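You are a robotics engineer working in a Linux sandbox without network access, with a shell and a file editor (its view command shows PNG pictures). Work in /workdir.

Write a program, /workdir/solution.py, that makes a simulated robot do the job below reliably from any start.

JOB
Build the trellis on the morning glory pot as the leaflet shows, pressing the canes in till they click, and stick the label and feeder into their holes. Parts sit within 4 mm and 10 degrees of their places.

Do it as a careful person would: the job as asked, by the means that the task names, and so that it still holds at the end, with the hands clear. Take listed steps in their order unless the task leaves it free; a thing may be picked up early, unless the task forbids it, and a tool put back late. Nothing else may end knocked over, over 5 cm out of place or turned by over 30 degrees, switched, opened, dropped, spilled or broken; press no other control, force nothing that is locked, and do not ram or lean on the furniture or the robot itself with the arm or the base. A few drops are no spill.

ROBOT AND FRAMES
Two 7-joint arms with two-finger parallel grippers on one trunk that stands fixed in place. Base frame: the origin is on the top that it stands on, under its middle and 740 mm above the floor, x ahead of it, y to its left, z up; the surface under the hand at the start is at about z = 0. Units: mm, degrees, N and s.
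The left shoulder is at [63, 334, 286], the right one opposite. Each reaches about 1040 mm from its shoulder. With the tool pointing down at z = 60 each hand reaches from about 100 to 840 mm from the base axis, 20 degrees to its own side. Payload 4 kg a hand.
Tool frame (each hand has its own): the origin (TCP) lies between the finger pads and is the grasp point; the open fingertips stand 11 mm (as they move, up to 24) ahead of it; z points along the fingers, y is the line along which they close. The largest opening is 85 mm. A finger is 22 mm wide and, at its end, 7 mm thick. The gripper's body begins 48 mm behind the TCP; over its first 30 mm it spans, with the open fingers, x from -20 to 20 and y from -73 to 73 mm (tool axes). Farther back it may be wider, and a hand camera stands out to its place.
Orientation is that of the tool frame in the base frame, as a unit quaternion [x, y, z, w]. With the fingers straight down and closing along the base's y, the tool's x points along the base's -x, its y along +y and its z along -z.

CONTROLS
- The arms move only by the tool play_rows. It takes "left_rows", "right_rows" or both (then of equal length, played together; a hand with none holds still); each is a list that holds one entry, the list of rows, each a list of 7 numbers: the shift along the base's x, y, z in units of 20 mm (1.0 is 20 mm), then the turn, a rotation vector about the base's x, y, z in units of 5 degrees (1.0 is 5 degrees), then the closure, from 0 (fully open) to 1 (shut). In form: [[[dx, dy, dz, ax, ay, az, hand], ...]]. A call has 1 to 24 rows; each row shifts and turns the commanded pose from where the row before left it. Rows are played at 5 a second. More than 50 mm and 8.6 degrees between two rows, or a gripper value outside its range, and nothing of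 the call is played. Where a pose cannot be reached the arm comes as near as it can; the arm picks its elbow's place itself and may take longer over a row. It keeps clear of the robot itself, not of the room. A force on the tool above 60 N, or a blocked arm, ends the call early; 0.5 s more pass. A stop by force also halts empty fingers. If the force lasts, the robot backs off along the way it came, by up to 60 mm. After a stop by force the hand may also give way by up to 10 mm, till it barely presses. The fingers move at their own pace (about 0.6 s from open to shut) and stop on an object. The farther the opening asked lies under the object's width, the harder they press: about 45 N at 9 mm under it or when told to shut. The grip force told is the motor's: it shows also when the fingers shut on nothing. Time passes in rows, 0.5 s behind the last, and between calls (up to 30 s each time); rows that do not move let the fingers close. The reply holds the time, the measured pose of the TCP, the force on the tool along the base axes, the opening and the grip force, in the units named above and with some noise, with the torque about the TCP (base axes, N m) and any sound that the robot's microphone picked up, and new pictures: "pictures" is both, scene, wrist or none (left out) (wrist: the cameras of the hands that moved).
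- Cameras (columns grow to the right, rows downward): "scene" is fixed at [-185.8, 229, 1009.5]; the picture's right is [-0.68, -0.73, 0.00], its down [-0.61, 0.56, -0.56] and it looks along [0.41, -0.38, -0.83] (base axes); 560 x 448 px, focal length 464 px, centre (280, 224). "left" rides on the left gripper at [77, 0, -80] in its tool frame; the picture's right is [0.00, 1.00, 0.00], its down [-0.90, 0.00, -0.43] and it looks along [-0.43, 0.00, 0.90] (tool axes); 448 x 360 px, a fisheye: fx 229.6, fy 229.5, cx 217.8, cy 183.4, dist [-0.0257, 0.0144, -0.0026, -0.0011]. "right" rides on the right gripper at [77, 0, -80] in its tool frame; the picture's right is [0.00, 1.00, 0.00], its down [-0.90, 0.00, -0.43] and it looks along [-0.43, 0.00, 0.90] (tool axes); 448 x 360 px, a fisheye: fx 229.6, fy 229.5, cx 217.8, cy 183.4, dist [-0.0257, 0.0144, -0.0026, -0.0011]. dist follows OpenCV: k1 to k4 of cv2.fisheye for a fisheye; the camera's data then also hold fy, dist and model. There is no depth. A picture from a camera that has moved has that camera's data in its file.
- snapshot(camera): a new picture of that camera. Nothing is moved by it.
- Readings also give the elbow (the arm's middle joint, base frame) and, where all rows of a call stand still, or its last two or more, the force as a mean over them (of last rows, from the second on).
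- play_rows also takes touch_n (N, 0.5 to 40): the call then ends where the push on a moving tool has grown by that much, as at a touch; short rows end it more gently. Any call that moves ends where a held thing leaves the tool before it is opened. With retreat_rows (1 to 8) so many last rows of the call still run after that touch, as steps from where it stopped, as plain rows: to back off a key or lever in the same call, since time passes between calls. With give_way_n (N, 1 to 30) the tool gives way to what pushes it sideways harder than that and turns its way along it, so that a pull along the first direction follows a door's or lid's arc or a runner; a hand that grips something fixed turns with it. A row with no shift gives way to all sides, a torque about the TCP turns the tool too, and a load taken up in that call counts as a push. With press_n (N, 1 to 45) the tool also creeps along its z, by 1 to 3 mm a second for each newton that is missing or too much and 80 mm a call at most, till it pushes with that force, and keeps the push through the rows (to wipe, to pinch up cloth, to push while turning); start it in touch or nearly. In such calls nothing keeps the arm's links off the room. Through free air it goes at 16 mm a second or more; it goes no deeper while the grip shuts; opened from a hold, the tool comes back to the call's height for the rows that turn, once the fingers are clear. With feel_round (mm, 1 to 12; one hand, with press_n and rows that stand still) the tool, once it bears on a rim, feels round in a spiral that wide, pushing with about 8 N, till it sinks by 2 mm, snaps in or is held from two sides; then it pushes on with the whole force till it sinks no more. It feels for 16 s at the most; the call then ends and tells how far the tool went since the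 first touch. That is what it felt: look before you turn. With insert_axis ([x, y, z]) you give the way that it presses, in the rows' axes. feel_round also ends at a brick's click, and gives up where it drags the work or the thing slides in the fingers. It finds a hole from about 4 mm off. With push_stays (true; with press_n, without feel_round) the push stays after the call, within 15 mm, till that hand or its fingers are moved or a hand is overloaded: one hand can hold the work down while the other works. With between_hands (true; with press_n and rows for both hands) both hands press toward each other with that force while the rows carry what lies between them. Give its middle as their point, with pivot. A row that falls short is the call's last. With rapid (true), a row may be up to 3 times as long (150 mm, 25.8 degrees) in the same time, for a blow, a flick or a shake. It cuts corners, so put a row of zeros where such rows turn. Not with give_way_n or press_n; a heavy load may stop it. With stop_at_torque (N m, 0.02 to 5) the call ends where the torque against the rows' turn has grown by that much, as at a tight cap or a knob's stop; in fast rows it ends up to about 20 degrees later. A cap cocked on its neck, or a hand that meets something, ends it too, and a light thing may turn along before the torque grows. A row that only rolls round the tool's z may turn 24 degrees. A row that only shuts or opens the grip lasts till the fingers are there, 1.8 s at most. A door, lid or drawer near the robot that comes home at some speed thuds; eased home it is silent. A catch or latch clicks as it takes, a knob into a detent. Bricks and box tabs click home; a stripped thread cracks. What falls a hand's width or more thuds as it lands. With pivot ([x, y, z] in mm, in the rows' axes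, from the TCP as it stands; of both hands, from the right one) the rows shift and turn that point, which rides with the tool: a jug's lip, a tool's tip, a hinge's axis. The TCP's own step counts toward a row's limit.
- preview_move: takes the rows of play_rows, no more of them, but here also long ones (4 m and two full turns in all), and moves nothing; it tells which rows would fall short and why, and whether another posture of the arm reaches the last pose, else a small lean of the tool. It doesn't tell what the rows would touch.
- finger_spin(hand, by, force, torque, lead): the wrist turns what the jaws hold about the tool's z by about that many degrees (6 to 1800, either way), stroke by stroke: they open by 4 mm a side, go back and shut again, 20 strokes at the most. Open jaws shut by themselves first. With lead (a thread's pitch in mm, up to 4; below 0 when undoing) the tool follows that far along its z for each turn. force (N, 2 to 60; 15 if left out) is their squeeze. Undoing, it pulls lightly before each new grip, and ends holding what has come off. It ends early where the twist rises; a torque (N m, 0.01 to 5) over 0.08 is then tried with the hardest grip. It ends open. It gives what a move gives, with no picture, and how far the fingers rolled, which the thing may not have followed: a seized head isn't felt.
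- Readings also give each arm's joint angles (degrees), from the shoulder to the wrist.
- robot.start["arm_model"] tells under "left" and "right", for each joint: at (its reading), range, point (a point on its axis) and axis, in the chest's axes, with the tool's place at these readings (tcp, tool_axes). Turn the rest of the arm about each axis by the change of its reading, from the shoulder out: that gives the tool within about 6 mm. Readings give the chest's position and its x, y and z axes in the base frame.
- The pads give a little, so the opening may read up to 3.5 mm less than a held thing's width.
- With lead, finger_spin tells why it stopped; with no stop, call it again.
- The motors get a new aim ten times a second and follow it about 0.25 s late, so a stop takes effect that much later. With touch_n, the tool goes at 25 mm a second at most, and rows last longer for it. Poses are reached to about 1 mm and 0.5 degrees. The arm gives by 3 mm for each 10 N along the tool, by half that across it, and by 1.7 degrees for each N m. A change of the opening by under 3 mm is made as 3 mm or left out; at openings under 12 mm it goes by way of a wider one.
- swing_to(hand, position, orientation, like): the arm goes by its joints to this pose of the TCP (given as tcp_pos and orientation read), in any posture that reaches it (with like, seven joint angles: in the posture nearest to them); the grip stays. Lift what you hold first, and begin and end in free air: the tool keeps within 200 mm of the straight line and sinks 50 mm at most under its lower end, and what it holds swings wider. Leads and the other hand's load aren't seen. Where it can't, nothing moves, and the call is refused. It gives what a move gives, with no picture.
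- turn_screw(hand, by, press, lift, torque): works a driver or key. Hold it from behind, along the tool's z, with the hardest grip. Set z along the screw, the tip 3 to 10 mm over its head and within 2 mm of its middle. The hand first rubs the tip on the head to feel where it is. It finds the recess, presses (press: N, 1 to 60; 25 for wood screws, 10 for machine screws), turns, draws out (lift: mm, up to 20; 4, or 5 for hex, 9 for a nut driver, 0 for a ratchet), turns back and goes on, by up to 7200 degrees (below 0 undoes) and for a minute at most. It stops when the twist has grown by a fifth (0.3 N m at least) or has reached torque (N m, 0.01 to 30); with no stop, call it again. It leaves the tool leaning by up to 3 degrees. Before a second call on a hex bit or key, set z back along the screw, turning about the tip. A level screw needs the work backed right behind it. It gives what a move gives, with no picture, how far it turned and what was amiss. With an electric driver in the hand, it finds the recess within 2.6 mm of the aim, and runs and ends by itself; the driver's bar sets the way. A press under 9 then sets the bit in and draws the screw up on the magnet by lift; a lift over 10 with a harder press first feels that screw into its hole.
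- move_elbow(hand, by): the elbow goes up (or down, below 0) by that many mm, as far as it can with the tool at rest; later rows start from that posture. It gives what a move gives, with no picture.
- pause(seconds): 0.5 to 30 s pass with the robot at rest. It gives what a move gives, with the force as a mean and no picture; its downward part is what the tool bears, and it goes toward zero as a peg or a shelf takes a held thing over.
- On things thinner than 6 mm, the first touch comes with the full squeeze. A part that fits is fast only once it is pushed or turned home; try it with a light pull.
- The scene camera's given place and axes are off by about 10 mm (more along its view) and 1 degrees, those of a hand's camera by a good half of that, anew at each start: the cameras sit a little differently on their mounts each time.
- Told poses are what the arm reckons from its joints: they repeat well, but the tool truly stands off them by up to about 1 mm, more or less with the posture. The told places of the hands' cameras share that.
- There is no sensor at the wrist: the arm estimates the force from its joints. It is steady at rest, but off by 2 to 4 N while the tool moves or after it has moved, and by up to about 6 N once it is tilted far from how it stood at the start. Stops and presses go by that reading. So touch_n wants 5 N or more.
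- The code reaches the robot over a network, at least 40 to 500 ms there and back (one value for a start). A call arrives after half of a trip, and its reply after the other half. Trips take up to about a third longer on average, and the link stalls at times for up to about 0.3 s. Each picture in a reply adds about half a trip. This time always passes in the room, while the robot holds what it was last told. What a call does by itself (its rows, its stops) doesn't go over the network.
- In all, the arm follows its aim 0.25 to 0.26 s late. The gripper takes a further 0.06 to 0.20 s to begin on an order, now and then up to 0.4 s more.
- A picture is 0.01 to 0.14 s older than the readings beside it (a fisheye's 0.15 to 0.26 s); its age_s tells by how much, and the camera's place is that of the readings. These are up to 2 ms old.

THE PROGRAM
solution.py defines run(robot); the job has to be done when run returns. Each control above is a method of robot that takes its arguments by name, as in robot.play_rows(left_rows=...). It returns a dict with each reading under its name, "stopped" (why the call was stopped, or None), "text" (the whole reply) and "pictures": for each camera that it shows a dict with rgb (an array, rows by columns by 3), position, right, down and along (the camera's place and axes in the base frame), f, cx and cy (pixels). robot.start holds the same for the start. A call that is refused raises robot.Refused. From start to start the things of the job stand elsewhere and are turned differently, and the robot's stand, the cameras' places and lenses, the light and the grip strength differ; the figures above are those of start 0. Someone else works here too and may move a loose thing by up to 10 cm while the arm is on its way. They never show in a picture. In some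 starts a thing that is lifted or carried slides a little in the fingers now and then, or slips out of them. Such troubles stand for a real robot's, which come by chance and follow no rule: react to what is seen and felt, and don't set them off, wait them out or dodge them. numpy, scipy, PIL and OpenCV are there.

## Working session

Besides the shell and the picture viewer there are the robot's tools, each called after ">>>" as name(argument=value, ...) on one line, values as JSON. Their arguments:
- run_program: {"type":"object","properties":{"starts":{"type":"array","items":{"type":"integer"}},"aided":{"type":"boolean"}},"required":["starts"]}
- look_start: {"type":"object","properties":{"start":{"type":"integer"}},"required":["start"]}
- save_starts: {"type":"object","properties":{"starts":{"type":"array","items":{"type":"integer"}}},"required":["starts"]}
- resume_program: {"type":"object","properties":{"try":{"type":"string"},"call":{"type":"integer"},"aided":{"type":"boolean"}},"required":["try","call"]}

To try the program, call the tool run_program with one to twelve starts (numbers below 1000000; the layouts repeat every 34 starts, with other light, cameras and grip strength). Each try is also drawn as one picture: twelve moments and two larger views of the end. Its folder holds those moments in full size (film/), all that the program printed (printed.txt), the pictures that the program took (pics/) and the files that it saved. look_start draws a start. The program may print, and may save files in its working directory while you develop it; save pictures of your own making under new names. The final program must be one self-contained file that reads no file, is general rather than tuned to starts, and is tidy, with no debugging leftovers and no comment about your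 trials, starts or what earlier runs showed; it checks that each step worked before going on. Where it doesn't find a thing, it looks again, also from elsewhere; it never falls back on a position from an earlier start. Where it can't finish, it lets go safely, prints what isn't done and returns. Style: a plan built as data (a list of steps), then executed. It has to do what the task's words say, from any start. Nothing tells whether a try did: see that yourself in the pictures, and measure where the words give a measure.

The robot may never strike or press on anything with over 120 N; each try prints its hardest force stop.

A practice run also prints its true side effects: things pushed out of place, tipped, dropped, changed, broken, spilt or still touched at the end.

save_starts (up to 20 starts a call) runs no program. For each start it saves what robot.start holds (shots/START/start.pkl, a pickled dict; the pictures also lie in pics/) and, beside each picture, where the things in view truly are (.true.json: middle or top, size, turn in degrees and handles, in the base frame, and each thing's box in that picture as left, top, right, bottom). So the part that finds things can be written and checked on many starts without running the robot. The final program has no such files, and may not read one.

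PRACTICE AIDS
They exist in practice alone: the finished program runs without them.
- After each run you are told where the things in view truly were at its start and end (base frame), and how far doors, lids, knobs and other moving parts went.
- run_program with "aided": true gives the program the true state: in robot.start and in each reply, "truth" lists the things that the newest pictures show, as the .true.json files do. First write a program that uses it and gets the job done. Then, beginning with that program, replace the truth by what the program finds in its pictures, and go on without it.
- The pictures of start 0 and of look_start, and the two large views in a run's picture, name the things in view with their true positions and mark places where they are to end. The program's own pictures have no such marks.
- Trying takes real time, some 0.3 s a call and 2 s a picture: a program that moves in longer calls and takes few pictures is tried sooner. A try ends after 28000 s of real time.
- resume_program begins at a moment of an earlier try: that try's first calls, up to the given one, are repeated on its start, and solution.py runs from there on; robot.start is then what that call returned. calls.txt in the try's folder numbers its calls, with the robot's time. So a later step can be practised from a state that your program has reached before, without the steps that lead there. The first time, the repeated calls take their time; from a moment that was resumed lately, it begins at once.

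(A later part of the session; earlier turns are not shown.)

```bash
cd /workdir; cat src/g_job.py
```

```text
# ---------------------------------------------------------------- how each part is handled

GATE, HOVER, LIFT, NEAR = 50.0, 18.0, 120.0, 50.0   # heights above the mouth (two) and above the grasp (two)
ROOM_TO_PICK, ROOM_TO_RELEASE, PRESS_OPENING, ATTEMPTS = 20.0, 12.0, 40.0, 10
PECKS = [0.85 * np.sqrt(k) * direction(137.5 * k, 0) for k in range(10)]     # where to feel for a hole
PRESS_ROUNDS = ((0, 24), (1.5, 24), (2.5, 32), (3.5, 40))   # circle that eases a stuck hoop, force on each hand


@dataclass(frozen=True)
class Handling:
    span: float         # its width between the fingers
    grasps: list        # (cost, tool pose in the part's frame)
    turns: list         # (cost, angle) by which the fitted part may be turned
    depth: float        # how far it travels from first meeting its place
    push: float = 0.0   # force that takes it home
    clicks: bool = False
    makeshifts: tuple = ()  # (span, tool pose) that pick it up after a fall and leave its head free for the other hand


def pinch(contact, reach, tilt=0.0):
    """The tool pose that grips at contact, reach mm ahead of the TCP, along its z and closing along its y."""
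    return contact @ turn(Y, tilt) @ shift(z=-reach)


def across(height, span, reach):
    return [(span, pinch(shift(z=height) @ turn(Y, -90) @ turn(Z, flip), reach)) for flip in (0, 180)]


DOWN = turn(Y, 180)
LABEL_FACES = [(0.3 * abs(tilt), pinch(shift(z=LABEL_LENGTH - 17) @ turn(Z, yaw) @ DOWN, 14, tilt))
               for yaw in (90, 270) for tilt in range(-45, 46, 15)]
FEEDER_GRASPS = [(0.3 * abs(tilt) + reach - 10, pinch(shift(z=FEEDER_LENGTH - 16) @ turn(Z, yaw) @ DOWN, reach, tilt))
                 for yaw in range(0, 360, 30) for slant, reach in ((0, 10), (25, 10), (50, 10), (60, 20), (75, 18), (90, 16))
                 for tilt in {slant, -slant}]
CANE_GRASPS = [(0.4 * (abs(tilt) + abs(height - 196)) + 0.6 * abs(roll),
                pinch(shift(z=height) @ turn(Z, roll) @ turn(Y, -90) @ turn(Z, flip), 18, tilt))
               for height in (196, 180, 160) for flip in (0, 180) for tilt in (0, 20, -20, 40, -40) for roll in (0, 20, -20)]
HOOP_GRASPS = [(abs(tilt), pinch(frame(corner(a + off, 6)) @ turn(Z, a + off + flip) @ DOWN, 24.5 if tilt else 20, tilt))
               for a in CORNERS for off in (38, 45, 52) for flip in (90, 270) for tilt in (0, 25, -25)]
QUARTERS, ANY_TURN = [(0, a) for a in range(0, 360, 90)], [(0, a) for a in range(0, 360, 15)]

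HANDLING = {
    "label": Handling(3, LABEL_FACES, [(0, 0), (30, 180)], 30, push=12, makeshifts=across(30, 12, 20)),
    "feeder": Handling(22, FEEDER_GRASPS, ANY_TURN, 30, push=12, makeshifts=across(55, 22, 16)),
    "cane": Handling(10, CANE_GRASPS, ANY_TURN, RIM_TOP - SOCKET_FLOOR, push=40, clicks=True),
    "yellow": Handling(6, HOOP_GRASPS, QUARTERS, 17),
    "red": Handling(6, HOOP_GRASPS, QUARTERS, 8),
}
MEETINGS = [shift(x, y, 260) @ turn(Z, yaw) for x in (340, 440) for y in (-100, 0, 100) for yaw in range(0, 360, 15)]

# Ways in which a part may have slid between the pads, in the tool frame; the likeliest first.
SLIDES = [shift(x, 0, 15 + z) @ turn(Y, tilt) @ shift(z=-15)
          for x, z in ((0, 0), (10, 0), (-10, 0), (0, 8)) for tilt in (0, 4, -4, 8, -8, 12, -12, 17, -17, 25, -25)]


def picking(pose, grasp):
    return [raised(pose @ grasp, LIFT), pose @ grasp]


def fitting(kind, seat, grasp):
    """The tool's poses: over the seat, with the part home, and drawn back."""
    home, depth = seat @ grasp, HANDLING[kind].depth
    return [raised(home, depth + GATE), home, home @ shift(z=-70)]


def fitting_options(kind, seat, grasp):
    return [(cost, fitting(kind, seat @ turn(Z, angle), grasp)) for cost, angle in HANDLING[kind].turns]


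def pressing(azimuth, slant, flip):
    """The tool pose, in a hoop's frame, at which the foremost edges of both fingers rest on the hoop."""
    return (turn(Z, azimuth) @ shift(91, 0, HOOP_HEIGHT) @ turn(Y, 180 + slant)
            @ shift(11 * np.sign(slant), 0, -22.5) @ turn(Z, flip))


# ---------------------------------------------------------------- the job

class Builder:
    """Carries out the steps of the plan."""

    def __init__(self, robot):
        self.cell, self.last_seen = Cell(robot), {}

    def survey(self):
        """Finds the tall things, calibrates both cameras, then finds the parts."""
        cell, ahead = self.cell, np.array([400.0, 0, 0])
        views = list(cell.first_views)
        for name in ("pot", "leaflet"):
            if name not in cell.things and not cell.spot(name, views):
                cell.search(name, ahead)
        cell.floor = ABOVE_SMALL_PARTS
        for hand in reversed(cell.by_distance(cell.things["pot"][:3, 3])):
            if not hand.camera.calibrated:
                views += cell.calibrate(hand)
        cell.measure_table(cell.first_views)
        cell.spot("leaflet", cell.first_views)
        for kind in HANDLING:
            if not cell.spot(kind, cell.first_views) and not cell.spot(kind, views[2:]):
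                cell.search(kind, cell.things["pot"][:3, 3])
            self.last_seen[kind] = cell.things[kind]
        del cell.things["cane"]
        cell.set_holder()
        cell.floor = ABOVE_FLAT_PARTS

    def install(self, name, seat):
        """Fetches a part, unless a hand has it, fits it to its seat on the pot and checks the result."""
        cell = self.cell
        hand = next((hand for hand in cell.hands if hand.load == name), None) or self.fetch(name, seat)
        if not self.ways_to_fit(hand, name, seat, hand.grasp):
            hand = self.pass_on(hand, seat)
        seat, clicks = self.present(hand, seat), hand.clicks
        try:
            (self.thread if name in HOOPS else self.press_home)(hand, seat)
        except Trouble:
            if hand.holds and hand.clicks == clicks:    # otherwise it is fast, or may have dropped into place
                raise
        self.let_go(hand)
        if hand.clicks > clicks:
            cell.set_seat(name, seat)
        elif HANDLING[kind_of(name)].clicks:
            cell.things[name] = cell.things["pot"] @ seat
            raise Trouble(f"the {name} left the fingers before it clicked")
        elif name not in HOOPS:
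            self.check_seated(cell.other(hand), name, seat)

    # ------------------------------------------------ fetching

    def sight(self, name):
        """Finds the loose part and returns a close picture of it, taken from its side."""
        cell, kind, views = self.cell, kind_of(name), []
        distances = (200, 250, 320) if kind in ("label", "feeder") else (270, 320, 380)

        def dislike(way):
            shape = {"label": 80 * abs(way @ pose[:3, 1]) + 50 * way[0], "cane": 30 * abs(way @ pose[:3, 2])}
            return shape.get(kind, 0) + sameness(way, target, views, 50)

        for attempt in range(6):
            pose = cell.things.get(name, self.last_seen[kind])
            target = middle(kind, pose)
            view = cell.look_with_either(target, distances, (55, 45, 68, 80), [target + 10 * Z], dislike, name)
            views.append(view)
            unmoved = name in cell.things and fit([cell.past_known(view)], [at_rest(kind, pose)])[0]
            if unmoved and is_clear(view, unmoved, 0.75 if attempt == 0 else 0.45):
                cell.things[name] = unmoved.pose
            elif not cell.spot(name, [view], target, fallen=True):
                if attempt % 2:
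                    cell.things.pop(name, None)
                    cell.search(name, target, fallen=True)
                    views = []
                continue
            self.last_seen[kind] = cell.things[name]
            if kind == "label" and cell.spot("feeder", [view], target):
                cell.set_holder()
            return view
        raise Trouble(f"the {name} can't be seen from close by")

    def ways_to_fit(self, hand, name, seat, grasp):
        kind = kind_of(name)
        space = self.cell.work_space(hand, HANDLING[kind].span + ROOM_TO_RELEASE, name, watched=True)
        return space.rank(fitting_options(kind, self.cell.things["pot"] @ seat, grasp), hand.joints, 2)

    def best_grasp(self, hand, name, seat):
        """The cost of the grasp that serves this hand best both to pick the part and to fit it, and that grasp."""
        cell, handling, picks, best = self.cell, HANDLING[kind_of(name)], {}, (np.inf, None)
        options = [(cost, picking(cell.things[name], grasp)) for cost, grasp in handling.grasps]
        for cost, which, _ in cell.work_space(hand, handling.span + ROOM_TO_PICK, name).rank(options, hand.joints):
            picks.setdefault(which, cost)
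        for which, cost in list(picks.items())[:24]:
            grasp = handling.grasps[which][1]
            fits = cost < best[0] and self.ways_to_fit(hand, name, seat, grasp)
            if fits and cost + fits[0][0] < best[0]:
                best = cost + fits[0][0], grasp
        return best

    def reach_over(self, name, seat):
        """Brings the better placed free hand near the part; returns it and its grasp."""
        cell, handling = self.cell, HANDLING[kind_of(name)]
        free = [hand for hand in cell.by_distance(cell.things["pot"][:3, 3]) if not hand.load]
        rated = sorted(((hand, *self.best_grasp(hand, name, seat)) for hand in free), key=lambda choice: choice[1])
        choices = [(hand, handling.span, grasp) for hand, _, grasp in rated if grasp is not None]
        if len(free) == 2:
            choices += [(hand, *makeshift) for hand in reversed(free) for makeshift in handling.makeshifts]
        for hand, span, grasp in choices:
            with suppress(NoWay):
                cell.park(cell.other(hand))
                hand.open_to(span + ROOM_TO_PICK)
                way = [(0, picking(cell.things[name], grasp))]
                cell.travel(hand, cell.work_space(hand, span + ROOM_TO_PICK, name).rank(way, hand.joints))
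                if hand.feel_to(raised(cell.things[name] @ grasp, NEAR)) > 3:
                    raise Trouble(f"something is in the way to the {name}")
                hand.span = span
                return hand, grasp
        raise Trouble(f"no hand can both pick and fit the {name}")

    def grip(self, hand, name, grasp):
        pose = self.cell.things[name]
        for room in (ROOM_TO_PICK, ROOM_TO_PICK / 2):
            hand.line(raised(pose @ grasp, NEAR - 15), 10)
            hand.open_to(hand.span + room)
            if hand.feel_to(pose @ grasp) < 4:
                break
        else:
            raise Trouble(f"the fingers don't get round the {name}")
        hand.open_to(0)
        hand.load, hand.grasp, hand.source = name, inverse(pose) @ hand.pose, pose
        hand.check_grip()

    def fetch(self, name, seat):
        """Finds the part, looks again from just above it, and lifts it; returns the hand that has it."""
        cell, kind = self.cell, kind_of(name)
        side_view, pose = self.sight(name), cell.things[name]
        hand, grasp = self.reach_over(name, seat)
        views = [side_view, cell.look(hand)]
        part = max((refine(views, kind, pose, search, 3, 3) for search in (4, 14)), key=lambda guess: guess.votes)
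        if part.support < 0.4:
            del cell.things[name]
            raise Trouble(f"the {name} is not where it was seen")
        cell.things[name] = self.last_seen[kind] = part.pose
        if (apart(part.pose @ grasp, pose @ grasp) > (15, 8)).any():
            raise Trouble(f"the {name} lies otherwise than it seemed")
        self.grip(hand, name, grasp)
        hand.line(raised(hand.aim, 40), 8)
        hand.line(raised(hand.aim, LIFT - 40))
        hand.check_grip()
        return hand

    def pass_on(self, giver, seat):
        """Holds the part upright for the other hand to take; returns that hand."""
        cell, name, taker = self.cell, giver.load, self.cell.other(giver)
        cell.park(taker)
        options = [(RANDOM.uniform(0, 20), [place @ giver.grasp]) for place in MEETINGS]
        cell.travel(giver, cell.space(giver).rank(options, giver.joints, 15))
        giver.check_grip()
        target = middle(kind_of(name), giver.pose @ inverse(giver.grasp)) + 20 * Z
        self.measure(giver, cell.look_round(taker, target, 2, 65, (170, 210, 260, 320), (35, 25, 50), [target + 20 * Z]))
        cell.things[name] = giver.pose @ inverse(giver.grasp)
        _, grasp = self.reach_over(name, seat)
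        self.grip(taker, name, grasp)
        self.let_go(giver)
        return taker

    # ------------------------------------------------ fitting

    def home(self, hand, seat, height=0.0):
        """The tool's pose with its part that high above the seat."""
        return raised(self.cell.things["pot"] @ seat @ hand.grasp, height)

    def present(self, hand, seat):
        """Holds the part over its seat and measures both with the other hand; returns the seat, turned to suit."""
        cell, kind = self.cell, kind_of(hand.load)
        handling, watcher = HANDLING[kind], cell.other(hand)
        cell.park(watcher)
        which = cell.travel(hand, self.ways_to_fit(hand, hand.load, seat, hand.grasp))
        hand.check_grip()
        seat = seat @ turn(Z, handling.turns[which][1])
        hand.planned = fitting(kind, cell.things["pot"] @ seat, hand.grasp)[1:]
        if kind not in HOOPS and hand.feel_to(self.home(hand, seat, handling.depth + HOVER)) > 3:
            hand.line(raised(hand.aim, HOVER))
        mouth = carry(cell.things["pot"] @ seat, handling.depth * Z)
        watcher.open_to(FULL_OPENING)
        if kind in HOOPS:
            views = cell.look_round(watcher, mouth + 10 * Z, 2, 55, (230, 270, 320, 380), (35, 25, 50, 20))
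        else:
            views = cell.look_round(watcher, mouth + 28 * Z, 2, 65, (170, 210, 260, 320), (35, 25, 50), [mouth + 21 * Z, mouth + 58 * Z])
        hand.check_grip()
        if hand.pose[2, 2] < -0.7:
            views.append(cell.look(hand))
        pot, = fit(views, [Guess("pot", cell.things["pot"], (15, 15, 1, 0, 0, 8))], stray=1.5)
        if pot.support > 0.5:
            cell.set_pot(pot.pose)
        if self.measure(hand, views).support < 0.4:
            cell.pot_astray = not cell.spot("pot", views)
            raise Trouble("the pot has moved")
        self.check_course(hand, seat)
        return seat

    def measure(self, hand, views):
        """Finds how the part really sits in the hand, as against the pot. Returns the fit of the pot."""
        pot, kind, fits = self.cell.things["pot"], kind_of(hand.load), []
        for slide in SLIDES:
            base = Guess("tips", pot, (4, 4, 0, 0, 0, 2)) if kind in HOOPS else Guess("pot", pot, (4, 4, 1, 0, 0, 2))
            part = Guess(kind, hand.pose @ slide @ inverse(hand.grasp), (8, 8, 8, 5, 5, 4 if kind in HOOPS + ("label",) else 0))
            fits.append(fit(views, [base, part], 6, stray=1.0))
            if part.support > 0.75 or (kind in HOOPS and part.shares[0] > 0.85):
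                break
        base, part = max(fits, key=lambda pair: pair[1].votes)
        note("measure", (base, part))
        if (part.shares[0] if kind in HOOPS else part.support) < 0.5:
            raise Trouble(f"the {hand.load} can't be made out in the hand")
        hand.grasp = inverse((pot @ inverse(base.pose) if base.shares[0] > 0.4 else np.eye(4)) @ part.pose) @ hand.pose
        return base

    def check_course(self, hand, seat):
        if (apart(self.home(hand, seat), hand.planned[0]) > (20, 6)).any():
            raise Trouble(f"the {hand.load} has slid in the fingers, or the pot has shifted")

    def press_home(self, hand, seat):
        """Lowers a stake or cane into its hole, feeling for it if need be, and presses it home."""
        handling, clicks = HANDLING[kind_of(hand.load)], hand.clicks
        for aside in PECKS:
            mouth = frame(aside) @ self.home(hand, seat, handling.depth)
            hand.line(raised(mouth, HOVER - 6), 6)
            hand.steer(raised(mouth, 4), 3)
            hand.rest()
            unloaded, bottom = hand.force[2], raised(hand.aim, -handling.depth - 7)
            if hand.feel_to(raised(hand.aim, -14), 1.5) < 3 and (hand.feel_to(bottom) < 9 or hand.clicks > clicks):
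                break
            hand.line(raised(hand.aim, mouth[2, 3] + 6 - hand.aim[2, 3]), 6)
        else:
            raise Trouble(f"the {hand.load} doesn't go in")
        for _ in range(16):
            if hand.force[2] - unloaded > handling.push or hand.clicks > clicks:
                break
            hand.line(raised(hand.aim, -2), 1)
        if handling.clicks and hand.clicks == clicks:
            raise Trouble(f"the {hand.load} doesn't click")
        hand.line(raised(hand.aim, hand.pose[2, 3] - hand.aim[2, 3]))

    def thread(self, hand, seat):
        """Lowers a hoop's eyes over the tips of the canes, looking again after each stage."""
        cell, depth = self.cell, HANDLING[hand.load].depth
        hand.line(self.home(hand, seat, depth + GATE - 8), 6)
        for height in (HOVER, 6):
            hand.steer(self.home(hand, seat, depth + height), 3)
            self.measure(hand, list(map(cell.look, cell.hands)))
            self.check_course(hand, seat)
        hand.steer(self.home(hand, seat, depth + 3), 3)
        hand.feel_to(raised(hand.aim, -depth - 3), 2)
        self.measure(hand, list(map(cell.look, cell.hands)))
        eyes = carry(inverse(cell.things["pot"]) @ hand.pose @ inverse(hand.grasp), [corner(a, 0) for a in CORNERS])
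        aside, above = np.linalg.norm(np.abs(eyes[:, :2]) - corner(45, 0)[:2], axis=1), eyes[:, 2] - CANE_TOP
        note("eyes", (aside, above))
        if (aside + 1.5 * (above > 0)).max() > 4.5 or above.min() > 0 or above.max() > 12:
            raise Trouble(f"the {hand.load} hoop's eyes are not over the tips")

    def push_down(self, name, height):
        """Pushes a threaded hoop down to that height with both hands, for it jams when it tilts."""
        cell, hoop = self.cell, self.cell.things[name]
        place = shift(*cell.things["pot"][:2, 3], height) @ turn(Z, heading(hoop[:2, 0]))
        rise = max(carry(hoop, corner(a, 0))[2] for a in CORNERS) - height
        homes = self.flank(name, place, CANE_TOP + 15 - height)
        for hand, home in homes.items():
            hand.feel_to(raised(home, rise + 6))
        cell.hands[0].rest()
        unloaded = np.array([hand.force[2] for hand in homes])
        for radius, limit in PRESS_ROUNDS:
            if radius:
                self.ease(homes, place, radius)
            reached = self.bear_down(homes, unloaded, limit)
            if reached < 3:
                break
        play_together({hand: [np.eye(6)[2] * 10] * 4 for hand in homes}, touch_n=30)
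        cell.things[name] = raised(place, max(reached, 0))
        if reached > 3:
            raise Trouble(f"the {name} hoop jams")
        self.check_seated(cell.hands[1], name, inverse(cell.things["pot"]) @ place)

    def flank(self, name, place, height):
        """Brings the hands over opposite sides of a hoop; returns their poses with the hoop at its place."""
        cell, pairs = self.cell, []
        spaces = {hand: cell.work_space(hand, PRESS_OPENING, name) for hand in cell.hands}
        for side, off in itertools.product(range(0, 360, 90), (0, 15, -15)):
            ways = []
            for (hand, space), azimuth in zip(spaces.items(), (side + off, side + off + 180)):
                stances = [(0.15 * slant, place @ pressing(azimuth, slant, flip)) for slant in range(0, 76, 15) for flip in (0, 180)]
                ranked = space.rank([(cost, [raised(home, height), home]) for cost, home in stances], hand.joints, 2)
                ways.append([(cost, stances[which][1], q, hand.arm.balls(q[None], space.hand_balls)) for cost, which, q in ranked[:20]])
            gaps = [(ball_gap(*left[3], *right[3])[0], left, right) for left, right in itertools.product(*ways)]
            rated = [(abs(off) + left[0] + right[0] + max(50 - gap, 0), left, right) for gap, left, right in gaps if gap > 20]
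            pairs += sorted(rated, key=lambda pair: pair[0])[:1]
        note("pairs", [(round(p[0]), [round(angle_between(w[1][:3, 2], -Z)) for w in p[1:]]) for p in sorted(pairs, key=lambda pair: pair[0])])
        for _, *ways in sorted(pairs, key=lambda pair: pair[0]):
            with suppress(NoWay):
                cell.park(cell.hands[1])
                for hand, (cost, _, q, _) in zip(cell.hands, ways):
                    hand.open_to(PRESS_OPENING)
                    cell.travel(hand, [(cost, 0, q)])
                return {hand: way[1] for hand, way in zip(cell.hands, ways)}
        raise Trouble(f"the hands can't get at both sides of the {name} hoop")

    @staticmethod
    def bear_down(homes, unloaded, limit):
        """Sinks both hands at one level until they bear firmly at their homes or are stuck; returns how high they are."""
        level = np.inf
        for _ in range(90):
            before, level = level, np.mean([hand.pose[2, 3] - home[2, 3] for hand, home in homes.items()])
            pushes = [hand.force[2] for hand in homes] - unloaded
            note("bear", ([hand.pose[2, 3] - home[2, 3] for hand, home in homes.items()], pushes))
            if pushes.max() > limit or (level < 1 and before - level < 0.7 and pushes.min() > 10) or level < -6:
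                break
            drop = 8 if level > 10 and before - level > 1.5 else 3
            play_together({hand: [STEER_GAIN * step_between(hand.pose, raised(home, level - drop)) / 2] * 2
                           for hand, home in homes.items()})
        return level

    @staticmethod
    def ease(hands, place, radius):
        """Takes nearly all load off a hoop and moves it round in circles, with a little twist."""
        play_together({hand: [step_between(hand.aim, raised(hand.pose, -2.5))] for hand in hands})
        phases = np.linspace(0, 720, 24)
        sizes = radius * np.minimum(np.minimum(phases, phases[::-1]) / 90, 1)
        moves = [place @ frame(size * direction(phase, 0)) @ turn(Z, 0.3 * size * np.sin(np.radians(1.5 * phase))) @ inverse(place)
                 for phase, size in zip(phases, sizes)]
        play_together({hand: [step_between(a @ hand.aim, b @ hand.aim) for a, b in zip(moves, moves[1:])] for hand in hands})

    def let_go(self, hand):
        self.cell.things[hand.load] = hand.pose @ inverse(hand.grasp)
        hand.open_to(hand.span + ROOM_TO_RELEASE)
        hand.load, hand.planned, hand.free_height = None, [], 0.0
        hand.line(hand.aim @ shift(z=-70), 15)

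    def check_seated(self, watcher, name, seat):
        """Looks, if need be from several sides, whether the part stands in its seat."""
        cell, kind = self.cell, kind_of(name)
        views = [cell.look(watcher)]
        while True:
            place = cell.things["pot"] @ seat
            part, = fit(views[-1:], [Guess(kind, place, (1, 1, 8, 3, 3, 2), 0 if kind in HOOPS else RIM_TOP + 2)], 4)
            note("seated", [part])
            if part.support > 0.5 and (apart(part.pose, place) < (4, 8)).all():
                return cell.set_seat(name, seat)
            if len(views) == 4:
                raise Trouble(f"the {name} doesn't sit in its place")
            cell.park(cell.other(watcher))
            views += cell.look_round(watcher, middle(kind, place), 1, 50, (260, 320, 380), (35, 50, 25), earlier=views)
            cell.spot("pot", views[-1:])

    # ------------------------------------------------ ending

    def recover(self):
        """Backs out of whatever went wrong; a hand that has lost its part opens."""
        cell = self.cell
        for hand in cell.hands:
            hand.planned = []
            hand.rest()
            if hand.load and not hand.holds:
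                cell.things.pop(hand.load, None)
                kind, pose = kind_of(hand.load), hand.pose @ inverse(hand.grasp)
                self.last_seen[kind] = raised(pose, 25 - middle(kind, pose)[2])
                hand.load = None
                hand.open_to(hand.span + ROOM_TO_PICK)
            if hand.free_height > hand.pose[2, 3] + 3:
                hand.line(raised(hand.aim, 4))
                hand.feel_to(raised(hand.aim, hand.free_height - hand.aim[2, 3]))
        if cell.pot_astray:
            cell.search("pot", cell.things["pot"][:3, 3])

    def put_back(self, hand):
        """Sets the held part down where it came from, or else on whatever lies below."""
        cell = self.cell
        with suppress(NoWay):
            cell.park(cell.other(hand))
            space = cell.work_space(hand, hand.span + ROOM_TO_RELEASE, hand.load)
            cell.travel(hand, space.rank([(0, [raised(hand.source @ hand.grasp, height) for height in (LIFT, NEAR)])], hand.joints))
        hand.feel_to(raised(hand.aim, -hand.aim[2, 3]))
        self.let_go(hand)

    def withdraw(self):
        for hand in self.cell.hands:
            if hand.load:
                self.put_back(hand)
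        for hand in self.cell.hands:
            self.cell.park(hand)


@dataclass(frozen=True)
class Step:
    title: str
    action: object
    arguments: tuple = ()


PLAN = [
    Step("find the pot and the parts", Builder.survey),
    Step("stick the label into its slot", Builder.install, ("label", frame(LABEL_HOLE) @ shift(z=-HANDLING["label"].depth))),
    Step("stick the feeder into its hole", Builder.install, ("feeder", frame(FEEDER_HOLE) @ shift(z=-HANDLING["feeder"].depth))),
    *(Step(f"press cane {number} into its socket", Builder.install, (f"cane {number}", frame(corner(angle, SOCKET_FLOOR))))
      for number, angle in enumerate((315, 45, 225, 135), 1)),
    Step("thread the yellow hoop on the canes", Builder.install, ("yellow", shift(z=CANE_TOP - HANDLING["yellow"].depth))),
    Step("push the yellow hoop down to the collars", Builder.push_down, ("yellow", SOCKET_FLOOR + CANE_COLLAR)),
    Step("thread the red hoop on the tips", Builder.install, ("red", shift(z=CANE_TOP - HANDLING["red"].depth))),
    Step("push the red hoop down to the shoulders", Builder.push_down, ("red", SOCKET_FLOOR + CANE_SHOULDER)),
    Step("take the hands clear", Builder.withdraw),
]


def carry_out(builder, step):
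    """Tries a step until it has worked; tells whether it has."""
    for _ in range(ATTEMPTS):
        try:
            step.action(builder, *step.arguments)
            return True
        except Trouble as trouble:
            print(f"{step.title}: {trouble}")
            with suppress(Trouble):
                builder.recover()
    return False


def run(robot):
    builder = Builder(robot)
    for number, step in enumerate(PLAN):
        if not carry_out(builder, step):
            carry_out(builder, PLAN[-1])
            print("Not done: " + "; ".join(left.title for left in PLAN[number:-1] or [step]) + ".")
            return
    print("The trellis is built.")
```

```bash
cd /workdir; cat src/c_vision.py src/d_find.py
```

```text
# ---------------------------------------------------------------- the parts

SOCKET_RING, RIM_TOP, SOIL_TOP = 94.0, 115.0, 100.5
LABEL_HOLE, FEEDER_HOLE = (-42.0, 20.0, SOIL_TOP), (-24.0, -36.0, SOIL_TOP)
CANE_LENGTH, CANE_RADIUS, CANE_SHOULDER, CANE_COLLAR, TIP_RADIUS = 275.0, 5.0, 255.0, 136.0, 3.0
LABEL_STAKE, LABEL_LENGTH, FEEDER_SPIKE, FEEDER_LENGTH, FEEDER_RADIUS = 54.0, 89.0, 40.0, 112.0, 11.0
HOOPS, HOOP_HEIGHT = ("yellow", "red"), 12.0
CORNERS = (45, 135, 225, 315)
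SOCKET_FLOOR = 85.0
CANE_TOP = SOCKET_FLOOR + CANE_LENGTH


def corner(angle, height):
    """Where a socket, a cane or a hoop's eye lies, from the pot's or hoop's middle."""
    return SOCKET_RING * direction(angle, 0) + height * Z


# An outline is a list of (colour channel, samples). A sample is a point on an edge, the edge's
# direction there, and the direction toward the side where the channel is brighter.

def arc(centre, radius, count, bright_side, start=0, end=360):
    out = direction(start + (end - start) * (np.arange(count) + 0.5) / count, np.zeros(count)).T
    return np.stack([centre + radius * out, np.cross(Z, out), bright_side * out], 1)


def line(a, b, count, bright_side):
    points = a + (b - a) * (np.arange(count)[:, None] + 0.5) / count
    return np.stack([points, np.tile(unit(b - a), (count, 1)), np.tile(bright_side, (count, 1))], 1)


def rectangle(centre, half_x, half_y, bright_side):
    return np.vstack([line(centre + s * u - 0.7 * v, centre + s * u + 0.7 * v, 4, bright_side * s * unit(u))
                      for u, v in ((half_x * X, half_y * Y), (half_y * Y, half_x * X)) for s in (1, -1)])


def rod_sides(low, high, radius, count, eye):
    toward, lean = unit(eye * [1, 1, 0]), min(radius / np.hypot(*eye[:2]), 0.9)
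    sides = [s * np.sqrt(1 - lean ** 2) * np.cross(Z, toward) + lean * toward for s in (1, -1)]
    return np.vstack([line(radius * s + low * Z, radius * s + high * Z, count, -s) for s in sides])


def rod_end(height, outward, radius, rounding, eye):
    """The silhouette of a rod's rounded end."""
    centre = (height - outward * rounding) * Z
    sight = unit(eye - centre)
    middle = heading(sight) + (180 if sight[2] * outward > 0 else 0)
    edge = arc(centre, radius - rounding, 7, 1, middle - 25, middle + 25)
    normal = unit(np.cross(edge[:, 1], sight))
    normal *= np.sign(normal @ (outward * Z + 0.5 * direction(middle, 0)))[:, None]
    return np.stack([edge[:, 0] + rounding * normal, edge[:, 1], -normal], 1)


def pot_outline(_eye):
    blue = [arc(RIM_TOP * Z, 77.5, 40, 1)]
    for a in CORNERS:
        blue += [arc(RIM_TOP * Z, 84.7, 8, -1, a + 15, a + 75), arc(corner(a, RIM_TOP), 5.5, 14, 1),
                 arc(corner(a, RIM_TOP), 10.5, 12, -1, a - 120, a + 120)]
    white = [rectangle(LABEL_HOLE, 2, 6.5, 1), rectangle(LABEL_HOLE, 5.5, 10, -1),
             rectangle(FEEDER_HOLE, 4.2, 4.2, 1), rectangle(FEEDER_HOLE, 7.8, 7.8, -1)]
    return [("blue", np.vstack(blue)), ("white", np.vstack(white))]


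def hoop_top():
    edges = []
    for a in CORNERS:
        edges += [arc(HOOP_HEIGHT * Z, r, 8, side, a + 12, a + 78) for r, side in ((91.4, 1), (96.6, -1))]
        edges += [arc(corner(a, HOOP_HEIGHT), 10.4, 6, -1, b - 60, b + 60) for b in (a, a + 180)]
    return np.vstack(edges)


def eye_holes(radius, count):
    return np.vstack([arc(corner(a, HOOP_HEIGHT), radius, count, 1) for a in CORNERS])


def yellow_outline(_eye):
    return [("yellow", np.vstack([hoop_top(), eye_holes(6.4, 12)]))]


def red_outline(eye):
    edges = hoop_top()
    edges[((eye - edges[:, 0]) * edges[:, 2]).sum(1) < 0, 0, 2] = 0
    holes = eye_holes(3.6, 8)
    return [("red", edges), ("light", holes[np.linalg.norm(holes[:, 0] - eye, axis=1) < 230])]


def cane_top(eye):
    return np.vstack([rod_sides(CANE_SHOULDER - 50, CANE_SHOULDER - 3, CANE_RADIUS, 7, eye),
                      rod_sides(CANE_SHOULDER + 4, CANE_LENGTH - 4, TIP_RADIUS, 6, eye)])


def cane_outline(eye):
    return [("green", np.vstack([rod_end(0, -1, CANE_RADIUS, 1.5, eye), rod_sides(3, 30, CANE_RADIUS, 8, eye),
                                 rod_sides(30, CANE_COLLAR - 10, CANE_RADIUS, 12, eye),
                                 rod_sides(CANE_COLLAR - 3, CANE_COLLAR - 1, 8, 2, eye),
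                                 rod_sides(CANE_COLLAR + 6, CANE_SHOULDER - 50, CANE_RADIUS, 8, eye),
                                 cane_top(eye), rod_end(CANE_LENGTH, 1, TIP_RADIUS, 2.9, eye)]))]


def tips_outline(eye):
    """The sides of the four standing canes near their tips, in the pot's frame."""
    feet = [corner(a, SOCKET_FLOOR) for a in CORNERS]
    return [("green", np.vstack([cane_top(eye - foot) + [foot, 0 * Z, 0 * Z] for foot in feet]))]


def feeder_outline(eye):
    body = [rod_sides(FEEDER_SPIKE + 6, FEEDER_LENGTH - 6, FEEDER_RADIUS, 14, eye),
            rod_end(FEEDER_LENGTH, 1, FEEDER_RADIUS, 5, eye), rod_end(FEEDER_SPIKE, -1, FEEDER_RADIUS, 5, eye)]
    return [("green", np.vstack(body)), ("white", np.vstack([rod_sides(2, 28, 4, 8, eye), rod_end(0, -1, 4, 1, eye)]))]


def box_silhouette(centre, half, eye):
    edges = []
    for k, s, t in itertools.product(range(3), (1, -1), (1, -1)):
        along, u, v = np.roll(np.eye(3), k, 0) * [[1], [s], [t]]
        middle = centre + (u + v) * half
        if ((eye - middle) @ u > 0) != ((eye - middle) @ v > 0):
            reach = 0.9 * along * half
            edges.append(line(middle - reach, middle + reach, int(along @ half / 2) + 1, -unit(u + v)))
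    return np.vstack(edges)


def label_outline(eye):
    plate = box_silhouette((LABEL_STAKE + LABEL_LENGTH) / 2 * Z, (1.5, 25, (LABEL_LENGTH - LABEL_STAKE) / 2), eye)
    edges = np.vstack([plate, box_silhouette(LABEL_STAKE / 2 * Z, (1.5, 6, LABEL_STAKE / 2), eye)])
    joint = (np.abs(edges[:, 0, 1]) < 7) & (np.abs(edges[:, 0, 2] - LABEL_STAKE) < 1)
    return [("white", edges[~joint])]


def leaflet_outline(_eye):
    foot, rise = -96 * X, 80 * X + 160 * Z
    sides = [line(foot + s * 210 * Y, foot + s * 210 * Y + rise, 12, -s * Y) for s in (1, -1)]
    return [("paper", np.vstack([line(foot - 210 * Y, foot + 210 * Y, 36, unit(rise))] + sides))]


OUTLINES = {"pot": pot_outline, "yellow": yellow_outline, "red": red_outline, "tips": tips_outline,
            "cane": cane_outline, "feeder": feeder_outline, "label": label_outline, "leaflet": leaflet_outline}


# ---------------------------------------------------------------- pictures

WOOD = np.float32([170, 135, 95])
CHANNELS = {"blue": lambda r, g, b: b - 0.5 * r,
            "green": lambda r, g, b: 1.5 * (g - 0.6 * r - 0.4 * b),
            "yellow": lambda r, g, b: 0.5 * (r + g) - 0.7 * b,
            "red": lambda r, g, b: 1.5 * (r - 1.26 * g),
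            "light": lambda r, g, b: r,
            "paper": lambda r, g, b: 250 * np.clip(b / (r + 1), 0.55, 0.75),
            "white": lambda r, g, b: 2 * np.minimum(np.minimum(r, g), b) - np.maximum(np.maximum(r, g), b)}


class Camera:
    """A hand camera: how it sits on its mount, and its colour balance."""

    def __init__(self):
        self.mount, self.gain, self.calibrated = np.eye(4), np.ones(3, np.float32), False

    def balance(self, rgb):
        """The picture with the table's wood brought to a standard colour."""
        hue, saturation, value = cv2.split(cv2.cvtColor(rgb, cv2.COLOR_RGB2HSV))
        wood = (hue > 9) & (hue < 23) & (saturation > 70) & (saturation < 160) & (value > 60)
        if wood.mean() > 0.12:
            self.gain = WOOD / np.median(rgb[wood], 0).astype(np.float32)
        return rgb * self.gain


class View:
    """One picture of a fisheye hand camera. Balls (centres, radii) hide what lies behind them."""

    def __init__(self, picture, camera, balls):
        self.lens, self.camera, self.rgb = picture, camera, camera.balance(picture["rgb"])
        axes = np.column_stack([picture["right"], picture["down"], picture["along"]])
        self.told = frame(picture["position"], Rotation.from_matrix(axes).as_matrix())
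        self.layers, self.depth = {}, np.zeros(self.rgb.shape[:2], np.float32)
        cv2.circle(self.depth, (int(picture["cx"]), int(picture["cy"])), int(picture["f"]), 1e4, -1)
        self.depth[:5], self.depth[-5:], self.depth[:, :5], self.depth[:, -5:] = 0, 0, 0, 0
        self.depth = self.behind(*balls).depth

    @property
    def pose(self):
        return self.told @ self.camera.mount

    def behind(self, centres, radii):
        """The same view with more of it hidden."""
        local = carry(inverse(self.pose), centres)
        far, cover = np.linalg.norm(local, axis=1), np.full_like(self.depth, 1e4)
        for i, pixel in sorted(enumerate(self.project(centres)), key=lambda item: radii[item[0]] - far[item[0]]):
            if local[i, 2] > max(0.2 * far[i], radii[i]):
                size = self.lens["f"] * np.arcsin(radii[i] / far[i])
                cv2.circle(cover, pixel.astype(int).tolist(), int(size) + 1, far[i] - radii[i], -1)
        view = copy.copy(self)
        view.depth = np.minimum(self.depth, cover)
        return view

    def project(self, points):
        lens, p = self.lens, carry(inverse(self.pose), points)
        across = np.hypot(p[..., 0], p[..., 1]) + 1e-9
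        angle = np.minimum(np.arctan2(across, p[..., 2]), 1.4)
        scale = angle * np.polyval(np.r_[lens["dist"][::-1], 1], angle ** 2) / across
        return p[..., :2] * scale[..., None] * [lens["f"], lens["fy"]] + [lens["cx"], lens["cy"]]

    def shows(self, points, pixels):
        u, v = np.moveaxis(np.clip(pixels, 0, np.array(self.depth.shape[::-1]) - 1).astype(int), -1, 0)
        return np.linalg.norm(points - self.pose[:3, 3], axis=-1) < self.depth[v, u]

    def sample(self, name, pixels):
        if name not in self.layers:
            self.layers[name] = cv2.GaussianBlur(CHANNELS[name](*cv2.split(self.rgb)), (0, 0), 0.6)
        return cv2.remap(self.layers[name], pixels.astype(np.float32), None, cv2.INTER_CUBIC,
                         borderMode=cv2.BORDER_REPLICATE)


# ---------------------------------------------------------------- fitting outlines to pictures

@dataclass
class Guess:
    """A thing's pose, and how far it may be off along and about its own axes.

    A fit counts the edge samples that agree (votes), and their share in each view, the best first.
    """
    kind: str
    pose: np.ndarray
    doubt: tuple
    hidden_below: float = -np.inf
    shares: tuple = (0.0,)
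    votes: int = 0

    @property
    def support(self):
        """The share that two views reach, if there are two."""
        return self.shares[:2][-1]


def edges_in_view(view, guess):
    """For each channel: the outline's points in the thing's frame, their pixels and normals."""
    found = []
    for channel, edge in OUTLINES[guess.kind](carry(inverse(guess.pose), view.pose[:3, 3])):
        edge = edge[carry(guess.pose, edge[:, 0])[:, 2] > guess.hidden_below]
        pixels, along, toward = (view.project(carry(guess.pose, edge[:, 0] + 0.1 * d))
                                 for d in (0, edge[:, 1], edge[:, 2]))
        normals = unit(along - pixels)[:, ::-1] * [1, -1]
        normals *= np.sign(((toward - pixels) * normals).sum(1))[:, None]
        seen = view.shows(carry(guess.pose, edge[:, 0]), pixels)
        if seen.any():
            found.append((channel, edge[seen, 0], pixels[seen], normals[seen]))
    return found


def best_shift(view, edges, reach):
    """The shift in the picture that lays an outline on the strongest edges."""
    shifts = np.mgrid[-reach:reach + 1, -reach:reach + 1].reshape(2, -1).T
    score = -0.3 * np.hypot(*shifts.T)
    for channel, _, pixels, normals in edges:
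        bright, dark = (view.sample(channel, (pixels + s * normals)[:, None] + shifts) for s in (1, -1))
        score += np.clip(bright - dark, -25, 25).sum(0)
    return shifts[np.argmax(score)]


def find_edges(view, channel, pixels, normals, reach):
    """How far along its normal each edge really lies, and how clear it is (0 to 1)."""
    steps = np.arange(-reach - 1, reach + 1.01, 0.25)
    profile = view.sample(channel, pixels[:, None] + steps[:, None] * normals[:, None])
    rise, steps = profile[:, 6:] - profile[:, :-6], steps[3:-3]
    peak = np.argmax(rise, 1)
    inner = np.clip(peak, 1, len(steps) - 2)
    a, b, c = (rise[np.arange(len(rise)), inner + k] for k in (-1, 0, 1))
    offset = steps[inner] + 0.25 * np.clip(0.5 * (a - c) / np.minimum(a - 2 * b + c, -1e-6), -1, 1)
    return offset, (peak == inner) * np.clip((b - 6) / 12, 0, 1)


def fit(views, guesses, search=8, calibrate=False, stray=0.4):
    """Moves the guesses, and with calibrate the camera's mount, until outlines and pictures agree.

    Further unknowns: how much thinner each thing looks (pixels) and how far each camera strays (mm).
    """
    doubt = np.r_[np.concatenate([(*g.doubt, 0.15) for g in guesses]), np.full(3 * len(views), stray),
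                  np.array([6, 6, 8, 1, 1, 1]) * calibrate]
    prior, total = 1 / np.maximum(doubt, 1e-4) ** 2, np.zeros(len(doubt))
    for stage, reach in enumerate((3, 4, 3, 2, 1.5, 1.5)):
        parts = [(np.zeros((0, len(doubt))), [], [], np.zeros((0, 2)))]
        for (i, view), (j, guess) in itertools.product(enumerate(views), enumerate(guesses)):
            own = 7 * len(guesses) + 3 * i + np.arange(3)
            pose = frame(total[own]) @ guess.pose
            edges = edges_in_view(view, replace(guess, pose=pose))
            start = best_shift(view, edges, search) if stage == 0 else np.zeros(2)
            for channel, points, pixels, normals in edges:
                offset, weight = find_edges(view, channel, pixels + start, normals, reach)
                world = carry(pose, points)
                slope = np.stack([((view.project(world + 0.05 * d) - pixels) * normals).sum(1) * 20
                                  for d in (X, Y, Z)], 1)
                row = np.zeros((len(points), len(doubt)))
                row[:, own], row[:, 7 * j + 6] = slope, 1
                for place, where, sign in ((slice(7 * j, 7 * j + 6), pose, 1), (slice(-6, None), view.pose, -1)):
                    local = slope @ where[:3, :3]
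                    row[:, place] = sign * np.hstack([local, np.radians(np.cross(carry(inverse(where), world), local))])
                parts.append((row, offset + normals @ start - total[7 * j + 6], weight, np.tile((i, j), (len(row), 1))))
        rows, misses, weights, owners = map(np.concatenate, zip(*parts))
        step = np.zeros(len(doubt))
        for scale in (20, 8, 4, 2, 1, 1) if stage == 0 else (1.5, 1, 0.6, 0.5):
            weighted = rows.T * 2 * weights / (1 + ((misses - rows @ step) / scale) ** 2)
            step = np.linalg.solve(weighted @ rows + np.diag(prior), weighted @ misses - prior * total)
        total += step
        for j, guess in enumerate(guesses):
            guess.pose = guess.pose @ nudge(step[7 * j:7 * j + 6])
        if calibrate:
            views[0].camera.mount = views[0].camera.mount @ nudge(step[-6:])
    agree = (weights > 0.3) & (np.abs(misses - rows @ step) < 1.1)
    for j, guess in enumerate(guesses):
        by_view = [agree[(owners == (i, j)).all(1)] for i in range(len(views))]
        true_to_size = abs(total[7 * j + 6]) < 0.9
        guess.shares = sorted((true_to_size * seen.sum() / max(len(seen), 15) for seen in by_view), reverse=True)
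        guess.votes = sum(seen.sum() for seen in by_view)
    return guesses


# ---------------------------------------------------------------- finding things on the table

MAP_STEP, MAP_REACH, NEARBY = 3.0, 600.0, 150.0
BLOCK_FLOOR, REST_HEIGHT = 6.0, 16.5
LENGTH = {"cane": CANE_LENGTH, "feeder": FEEDER_LENGTH, "label": LABEL_LENGTH}


def propped(width, slope):
    """Tilts a thing that is that wide along x about its middle, and keeps its low end on the table."""
    return shift(z=width / 2 * abs(np.sin(np.radians(slope)))) @ turn(Y, slope)


def lying(kind, height, slope=0):
    """A long part on its side: its x points up."""
    return raised(propped(LENGTH[kind], slope), height) @ turn(Y, -90) @ shift(z=-LENGTH[kind] / 2)


# For each kind: how it rests as supplied, the turns to try that at, and how it may rest after a fall.
FALLEN_HOOP = [propped(2 * SOCKET_RING, slope) for slope in (5, 12, 20, 30, 40)]
RESTING = {"pot": (np.eye(4), range(0, 360, 3), []),
           "leaflet": (np.eye(4), range(-45, 45), []),
           "yellow": (np.eye(4), range(0, 90, 2), FALLEN_HOOP),
           "red": (np.eye(4), range(0, 90, 2), FALLEN_HOOP),
           "cane": (lying("cane", REST_HEIGHT), range(0, 360, 2),
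                    [lying("cane", 7, slope) for slope in (0, 8, -8, 18, -18, 30, -30)]),
           "feeder": (shift(z=BLOCK_FLOOR), range(0, 360, 8),
                      [lying("feeder", FEEDER_RADIUS, slope) for slope in (0, 22, -22)]),
           "label": (shift(z=BLOCK_FLOOR), range(0, 360, 6),
                     [lying("label", 1.5, slope) for slope in (0, 25, -25, 40, -40)] + [lying("label", 37.5)])}
LEAST_VOTES = {"pot": 110, "leaflet": 26, "yellow": 80, "red": 65, "cane": 62, "feeder": 28, "label": 28}


def middle(kind, pose):
    return carry(pose, LENGTH.get(kind, 0) / 2 * Z)


def at_rest(kind, pose, height_doubt=1.0, tilt_doubt=0.5):
    """A guess for a thing that rests somewhere near that pose."""
    up = np.abs(pose[2, :3]) > 0.7
    in_block = kind in LENGTH and up[2] and pose[2, 3] < 30
    return Guess(kind, pose, (*np.where(up, height_doubt, 15), *np.where(up, 8, tilt_doubt)),
                 37 if in_block else -np.inf)


def sweep(view, kind, resting, turns, count, near=None):
    """The places and turns at which the resting thing's outline meets the most edges."""
    centre, reach = (view.pose[:3, 3], MAP_REACH) if near is None else (near, NEARBY + LENGTH.get(kind, 200) / 2)
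    offsets = np.arange(-reach, reach, MAP_STEP)
    ground = np.stack(np.meshgrid(centre[0] + offsets, centre[1] + offsets, [0.0], indexing="ij"), -1)[:, :, 0]
    maps, pairs, margin = {}, [], 90

    def map_of(channel, level):
        if (channel, level) not in maps:
            points = ground + level * MAP_STEP * Z
            pixels = view.project(points)
            values, seen = view.sample(channel, pixels), view.shows(points, pixels)
            plain = CHANNELS[channel](*WOOD)
            maps[channel, level] = np.pad(np.where(seen, values - plain, 0), margin).astype(np.int16)
        return maps[channel, level]

    standing = kind in LENGTH and resting[2, 2] > 0.7
    eye = carry(inverse(resting), (-300 * standing, 0, 400))
    for channel, edge in OUTLINES[kind](eye):
        edge = edge[carry(resting, edge[:, 0])[:, 2] > at_rest(kind, resting).hidden_below]
        pairs += [(channel, carry(resting, [point + 2.5 * toward, point - 2.5 * toward]))
                  for point, _, toward in edge[::1 + len(edge) // 60]]
    best, best_yaw = np.full(ground.shape[:2], -1, np.int16), np.zeros(ground.shape[:2])
    for yaw in turns:
        score, spin = np.zeros_like(best), turn(Z, yaw)
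        for channel, pair in pairs:
            bright, dark = (map_of(channel, k)[margin + i:, margin + j:][:len(best), :len(best)]
                            for i, j, k in np.round(carry(spin, pair) / MAP_STEP).astype(int))
            score += cv2.min(cv2.max(cv2.subtract(bright, dark), -20), 20)
        best_yaw[score > best], best = yaw, np.maximum(best, score)
    poses = []
    for _ in range(count):
        i, j = np.unravel_index(np.argmax(best), best.shape)
        poses.append(frame(ground[i, j]) @ turn(Z, best_yaw[i, j]) @ resting)
        along = poses[-1][1::-1, 2] * LENGTH.get(kind, 0) / MAP_STEP
        cv2.line(best, *(np.int32((j, i) + s * along).tolist() for s in (1, -1)), -1, 18)
    return poses


def look_alikes(kind, pose):
    """Poses that are easily taken for this one."""
    if kind == "pot":
        return [pose @ turn(Z, a) for a in (0, 90, 180, 270)]
    if kind in HOOPS and pose[2, 2] < 0.999:
        return [pose @ turn(Z, a) for a in range(0, 90, 6)]
    if kind == "cane":
        return [pose, pose @ shift(z=CANE_LENGTH) @ turn(X, 180)]
    return [pose]


def refine(views, kind, pose, search, *doubts):
    """The best fit of a thing that rests near that pose."""
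    guesses = [fit(views, [at_rest(kind, alike, *doubts)], search)[0] for alike in look_alikes(kind, pose)]
    return max(guesses, key=lambda guess: guess.votes)


def is_clear(view, guess, share):
    """Whether enough of the outline is seen. Any thin line would pass for a label seen from its edge."""
    sight = unit(view.pose[:3, 3] - middle(guess.kind, guess.pose))
    edgewise = guess.kind == "label" and abs(sight @ guess.pose[:3, 0]) < 0.15
    return guess.support > share and guess.votes >= LEAST_VOTES[guess.kind] and not edgewise


def find(views, kind, near=None, fallen=False):
    """The pose of the clearest thing of that kind, or None."""
    supplied, turns, after_fall = RESTING[kind]
    guesses = [(view, refine([view], kind, pose, 2, 1 if view.camera.calibrated else 6))
               for view in views for pose in sweep(view, kind, supplied, turns, 4, near)]
    clear = [guess for view, guess in guesses if is_clear(view, guess, 0.75)]
    if fallen and not any(guess.support > 0.9 for guess in clear):
        for view, resting in itertools.product(views, after_fall):
            for pose in sweep(view, kind, resting, range(0, 360, 3), 2, near):
                guess, = fit([view], [refine([view], kind, pose, 3, 10, 8)], 0)
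                clear += [guess] if is_clear(view, guess, 0.8) else []
    return max(clear, key=lambda guess: guess.votes * guess.support ** 2).pose if clear else None


def table_edges(views):
    """The table's far and right edge, as far as bare wood is seen to reach."""
    xs, ys = np.arange(100, 1100, 5.0), np.arange(-1500, 700, 5.0)
    ground = np.stack(np.meshgrid(xs, ys, [0.0], indexing="ij"), -1)[:, :, 0]
    wood = np.zeros(ground.shape[:2], bool)
    for view in views:
        pixels = view.project(ground)
        rgb = cv2.remap(cv2.blur(view.rgb, (3, 3)), pixels.astype(np.float32), None, cv2.INTER_LINEAR) / WOOD
        near = np.linalg.norm(ground - view.pose[:3, 3], axis=2) < 2 * view.pose[2, 3]
        wood |= near & view.shows(ground, pixels) & (rgb[..., 2] < 1.06 * rgb[..., 0]) & (rgb[..., 0] > 0.4)
    _, labels, stats, _ = cv2.connectedComponentsWithStats(cv2.morphologyEx(np.uint8(wood), cv2.MORPH_OPEN, np.ones((5, 5))))
    table = labels == 1 + np.argmax(stats[1:, cv2.CC_STAT_AREA])
    return xs[table.sum(1) > 20].max(), ys[table.sum(0) > 20].min()
```

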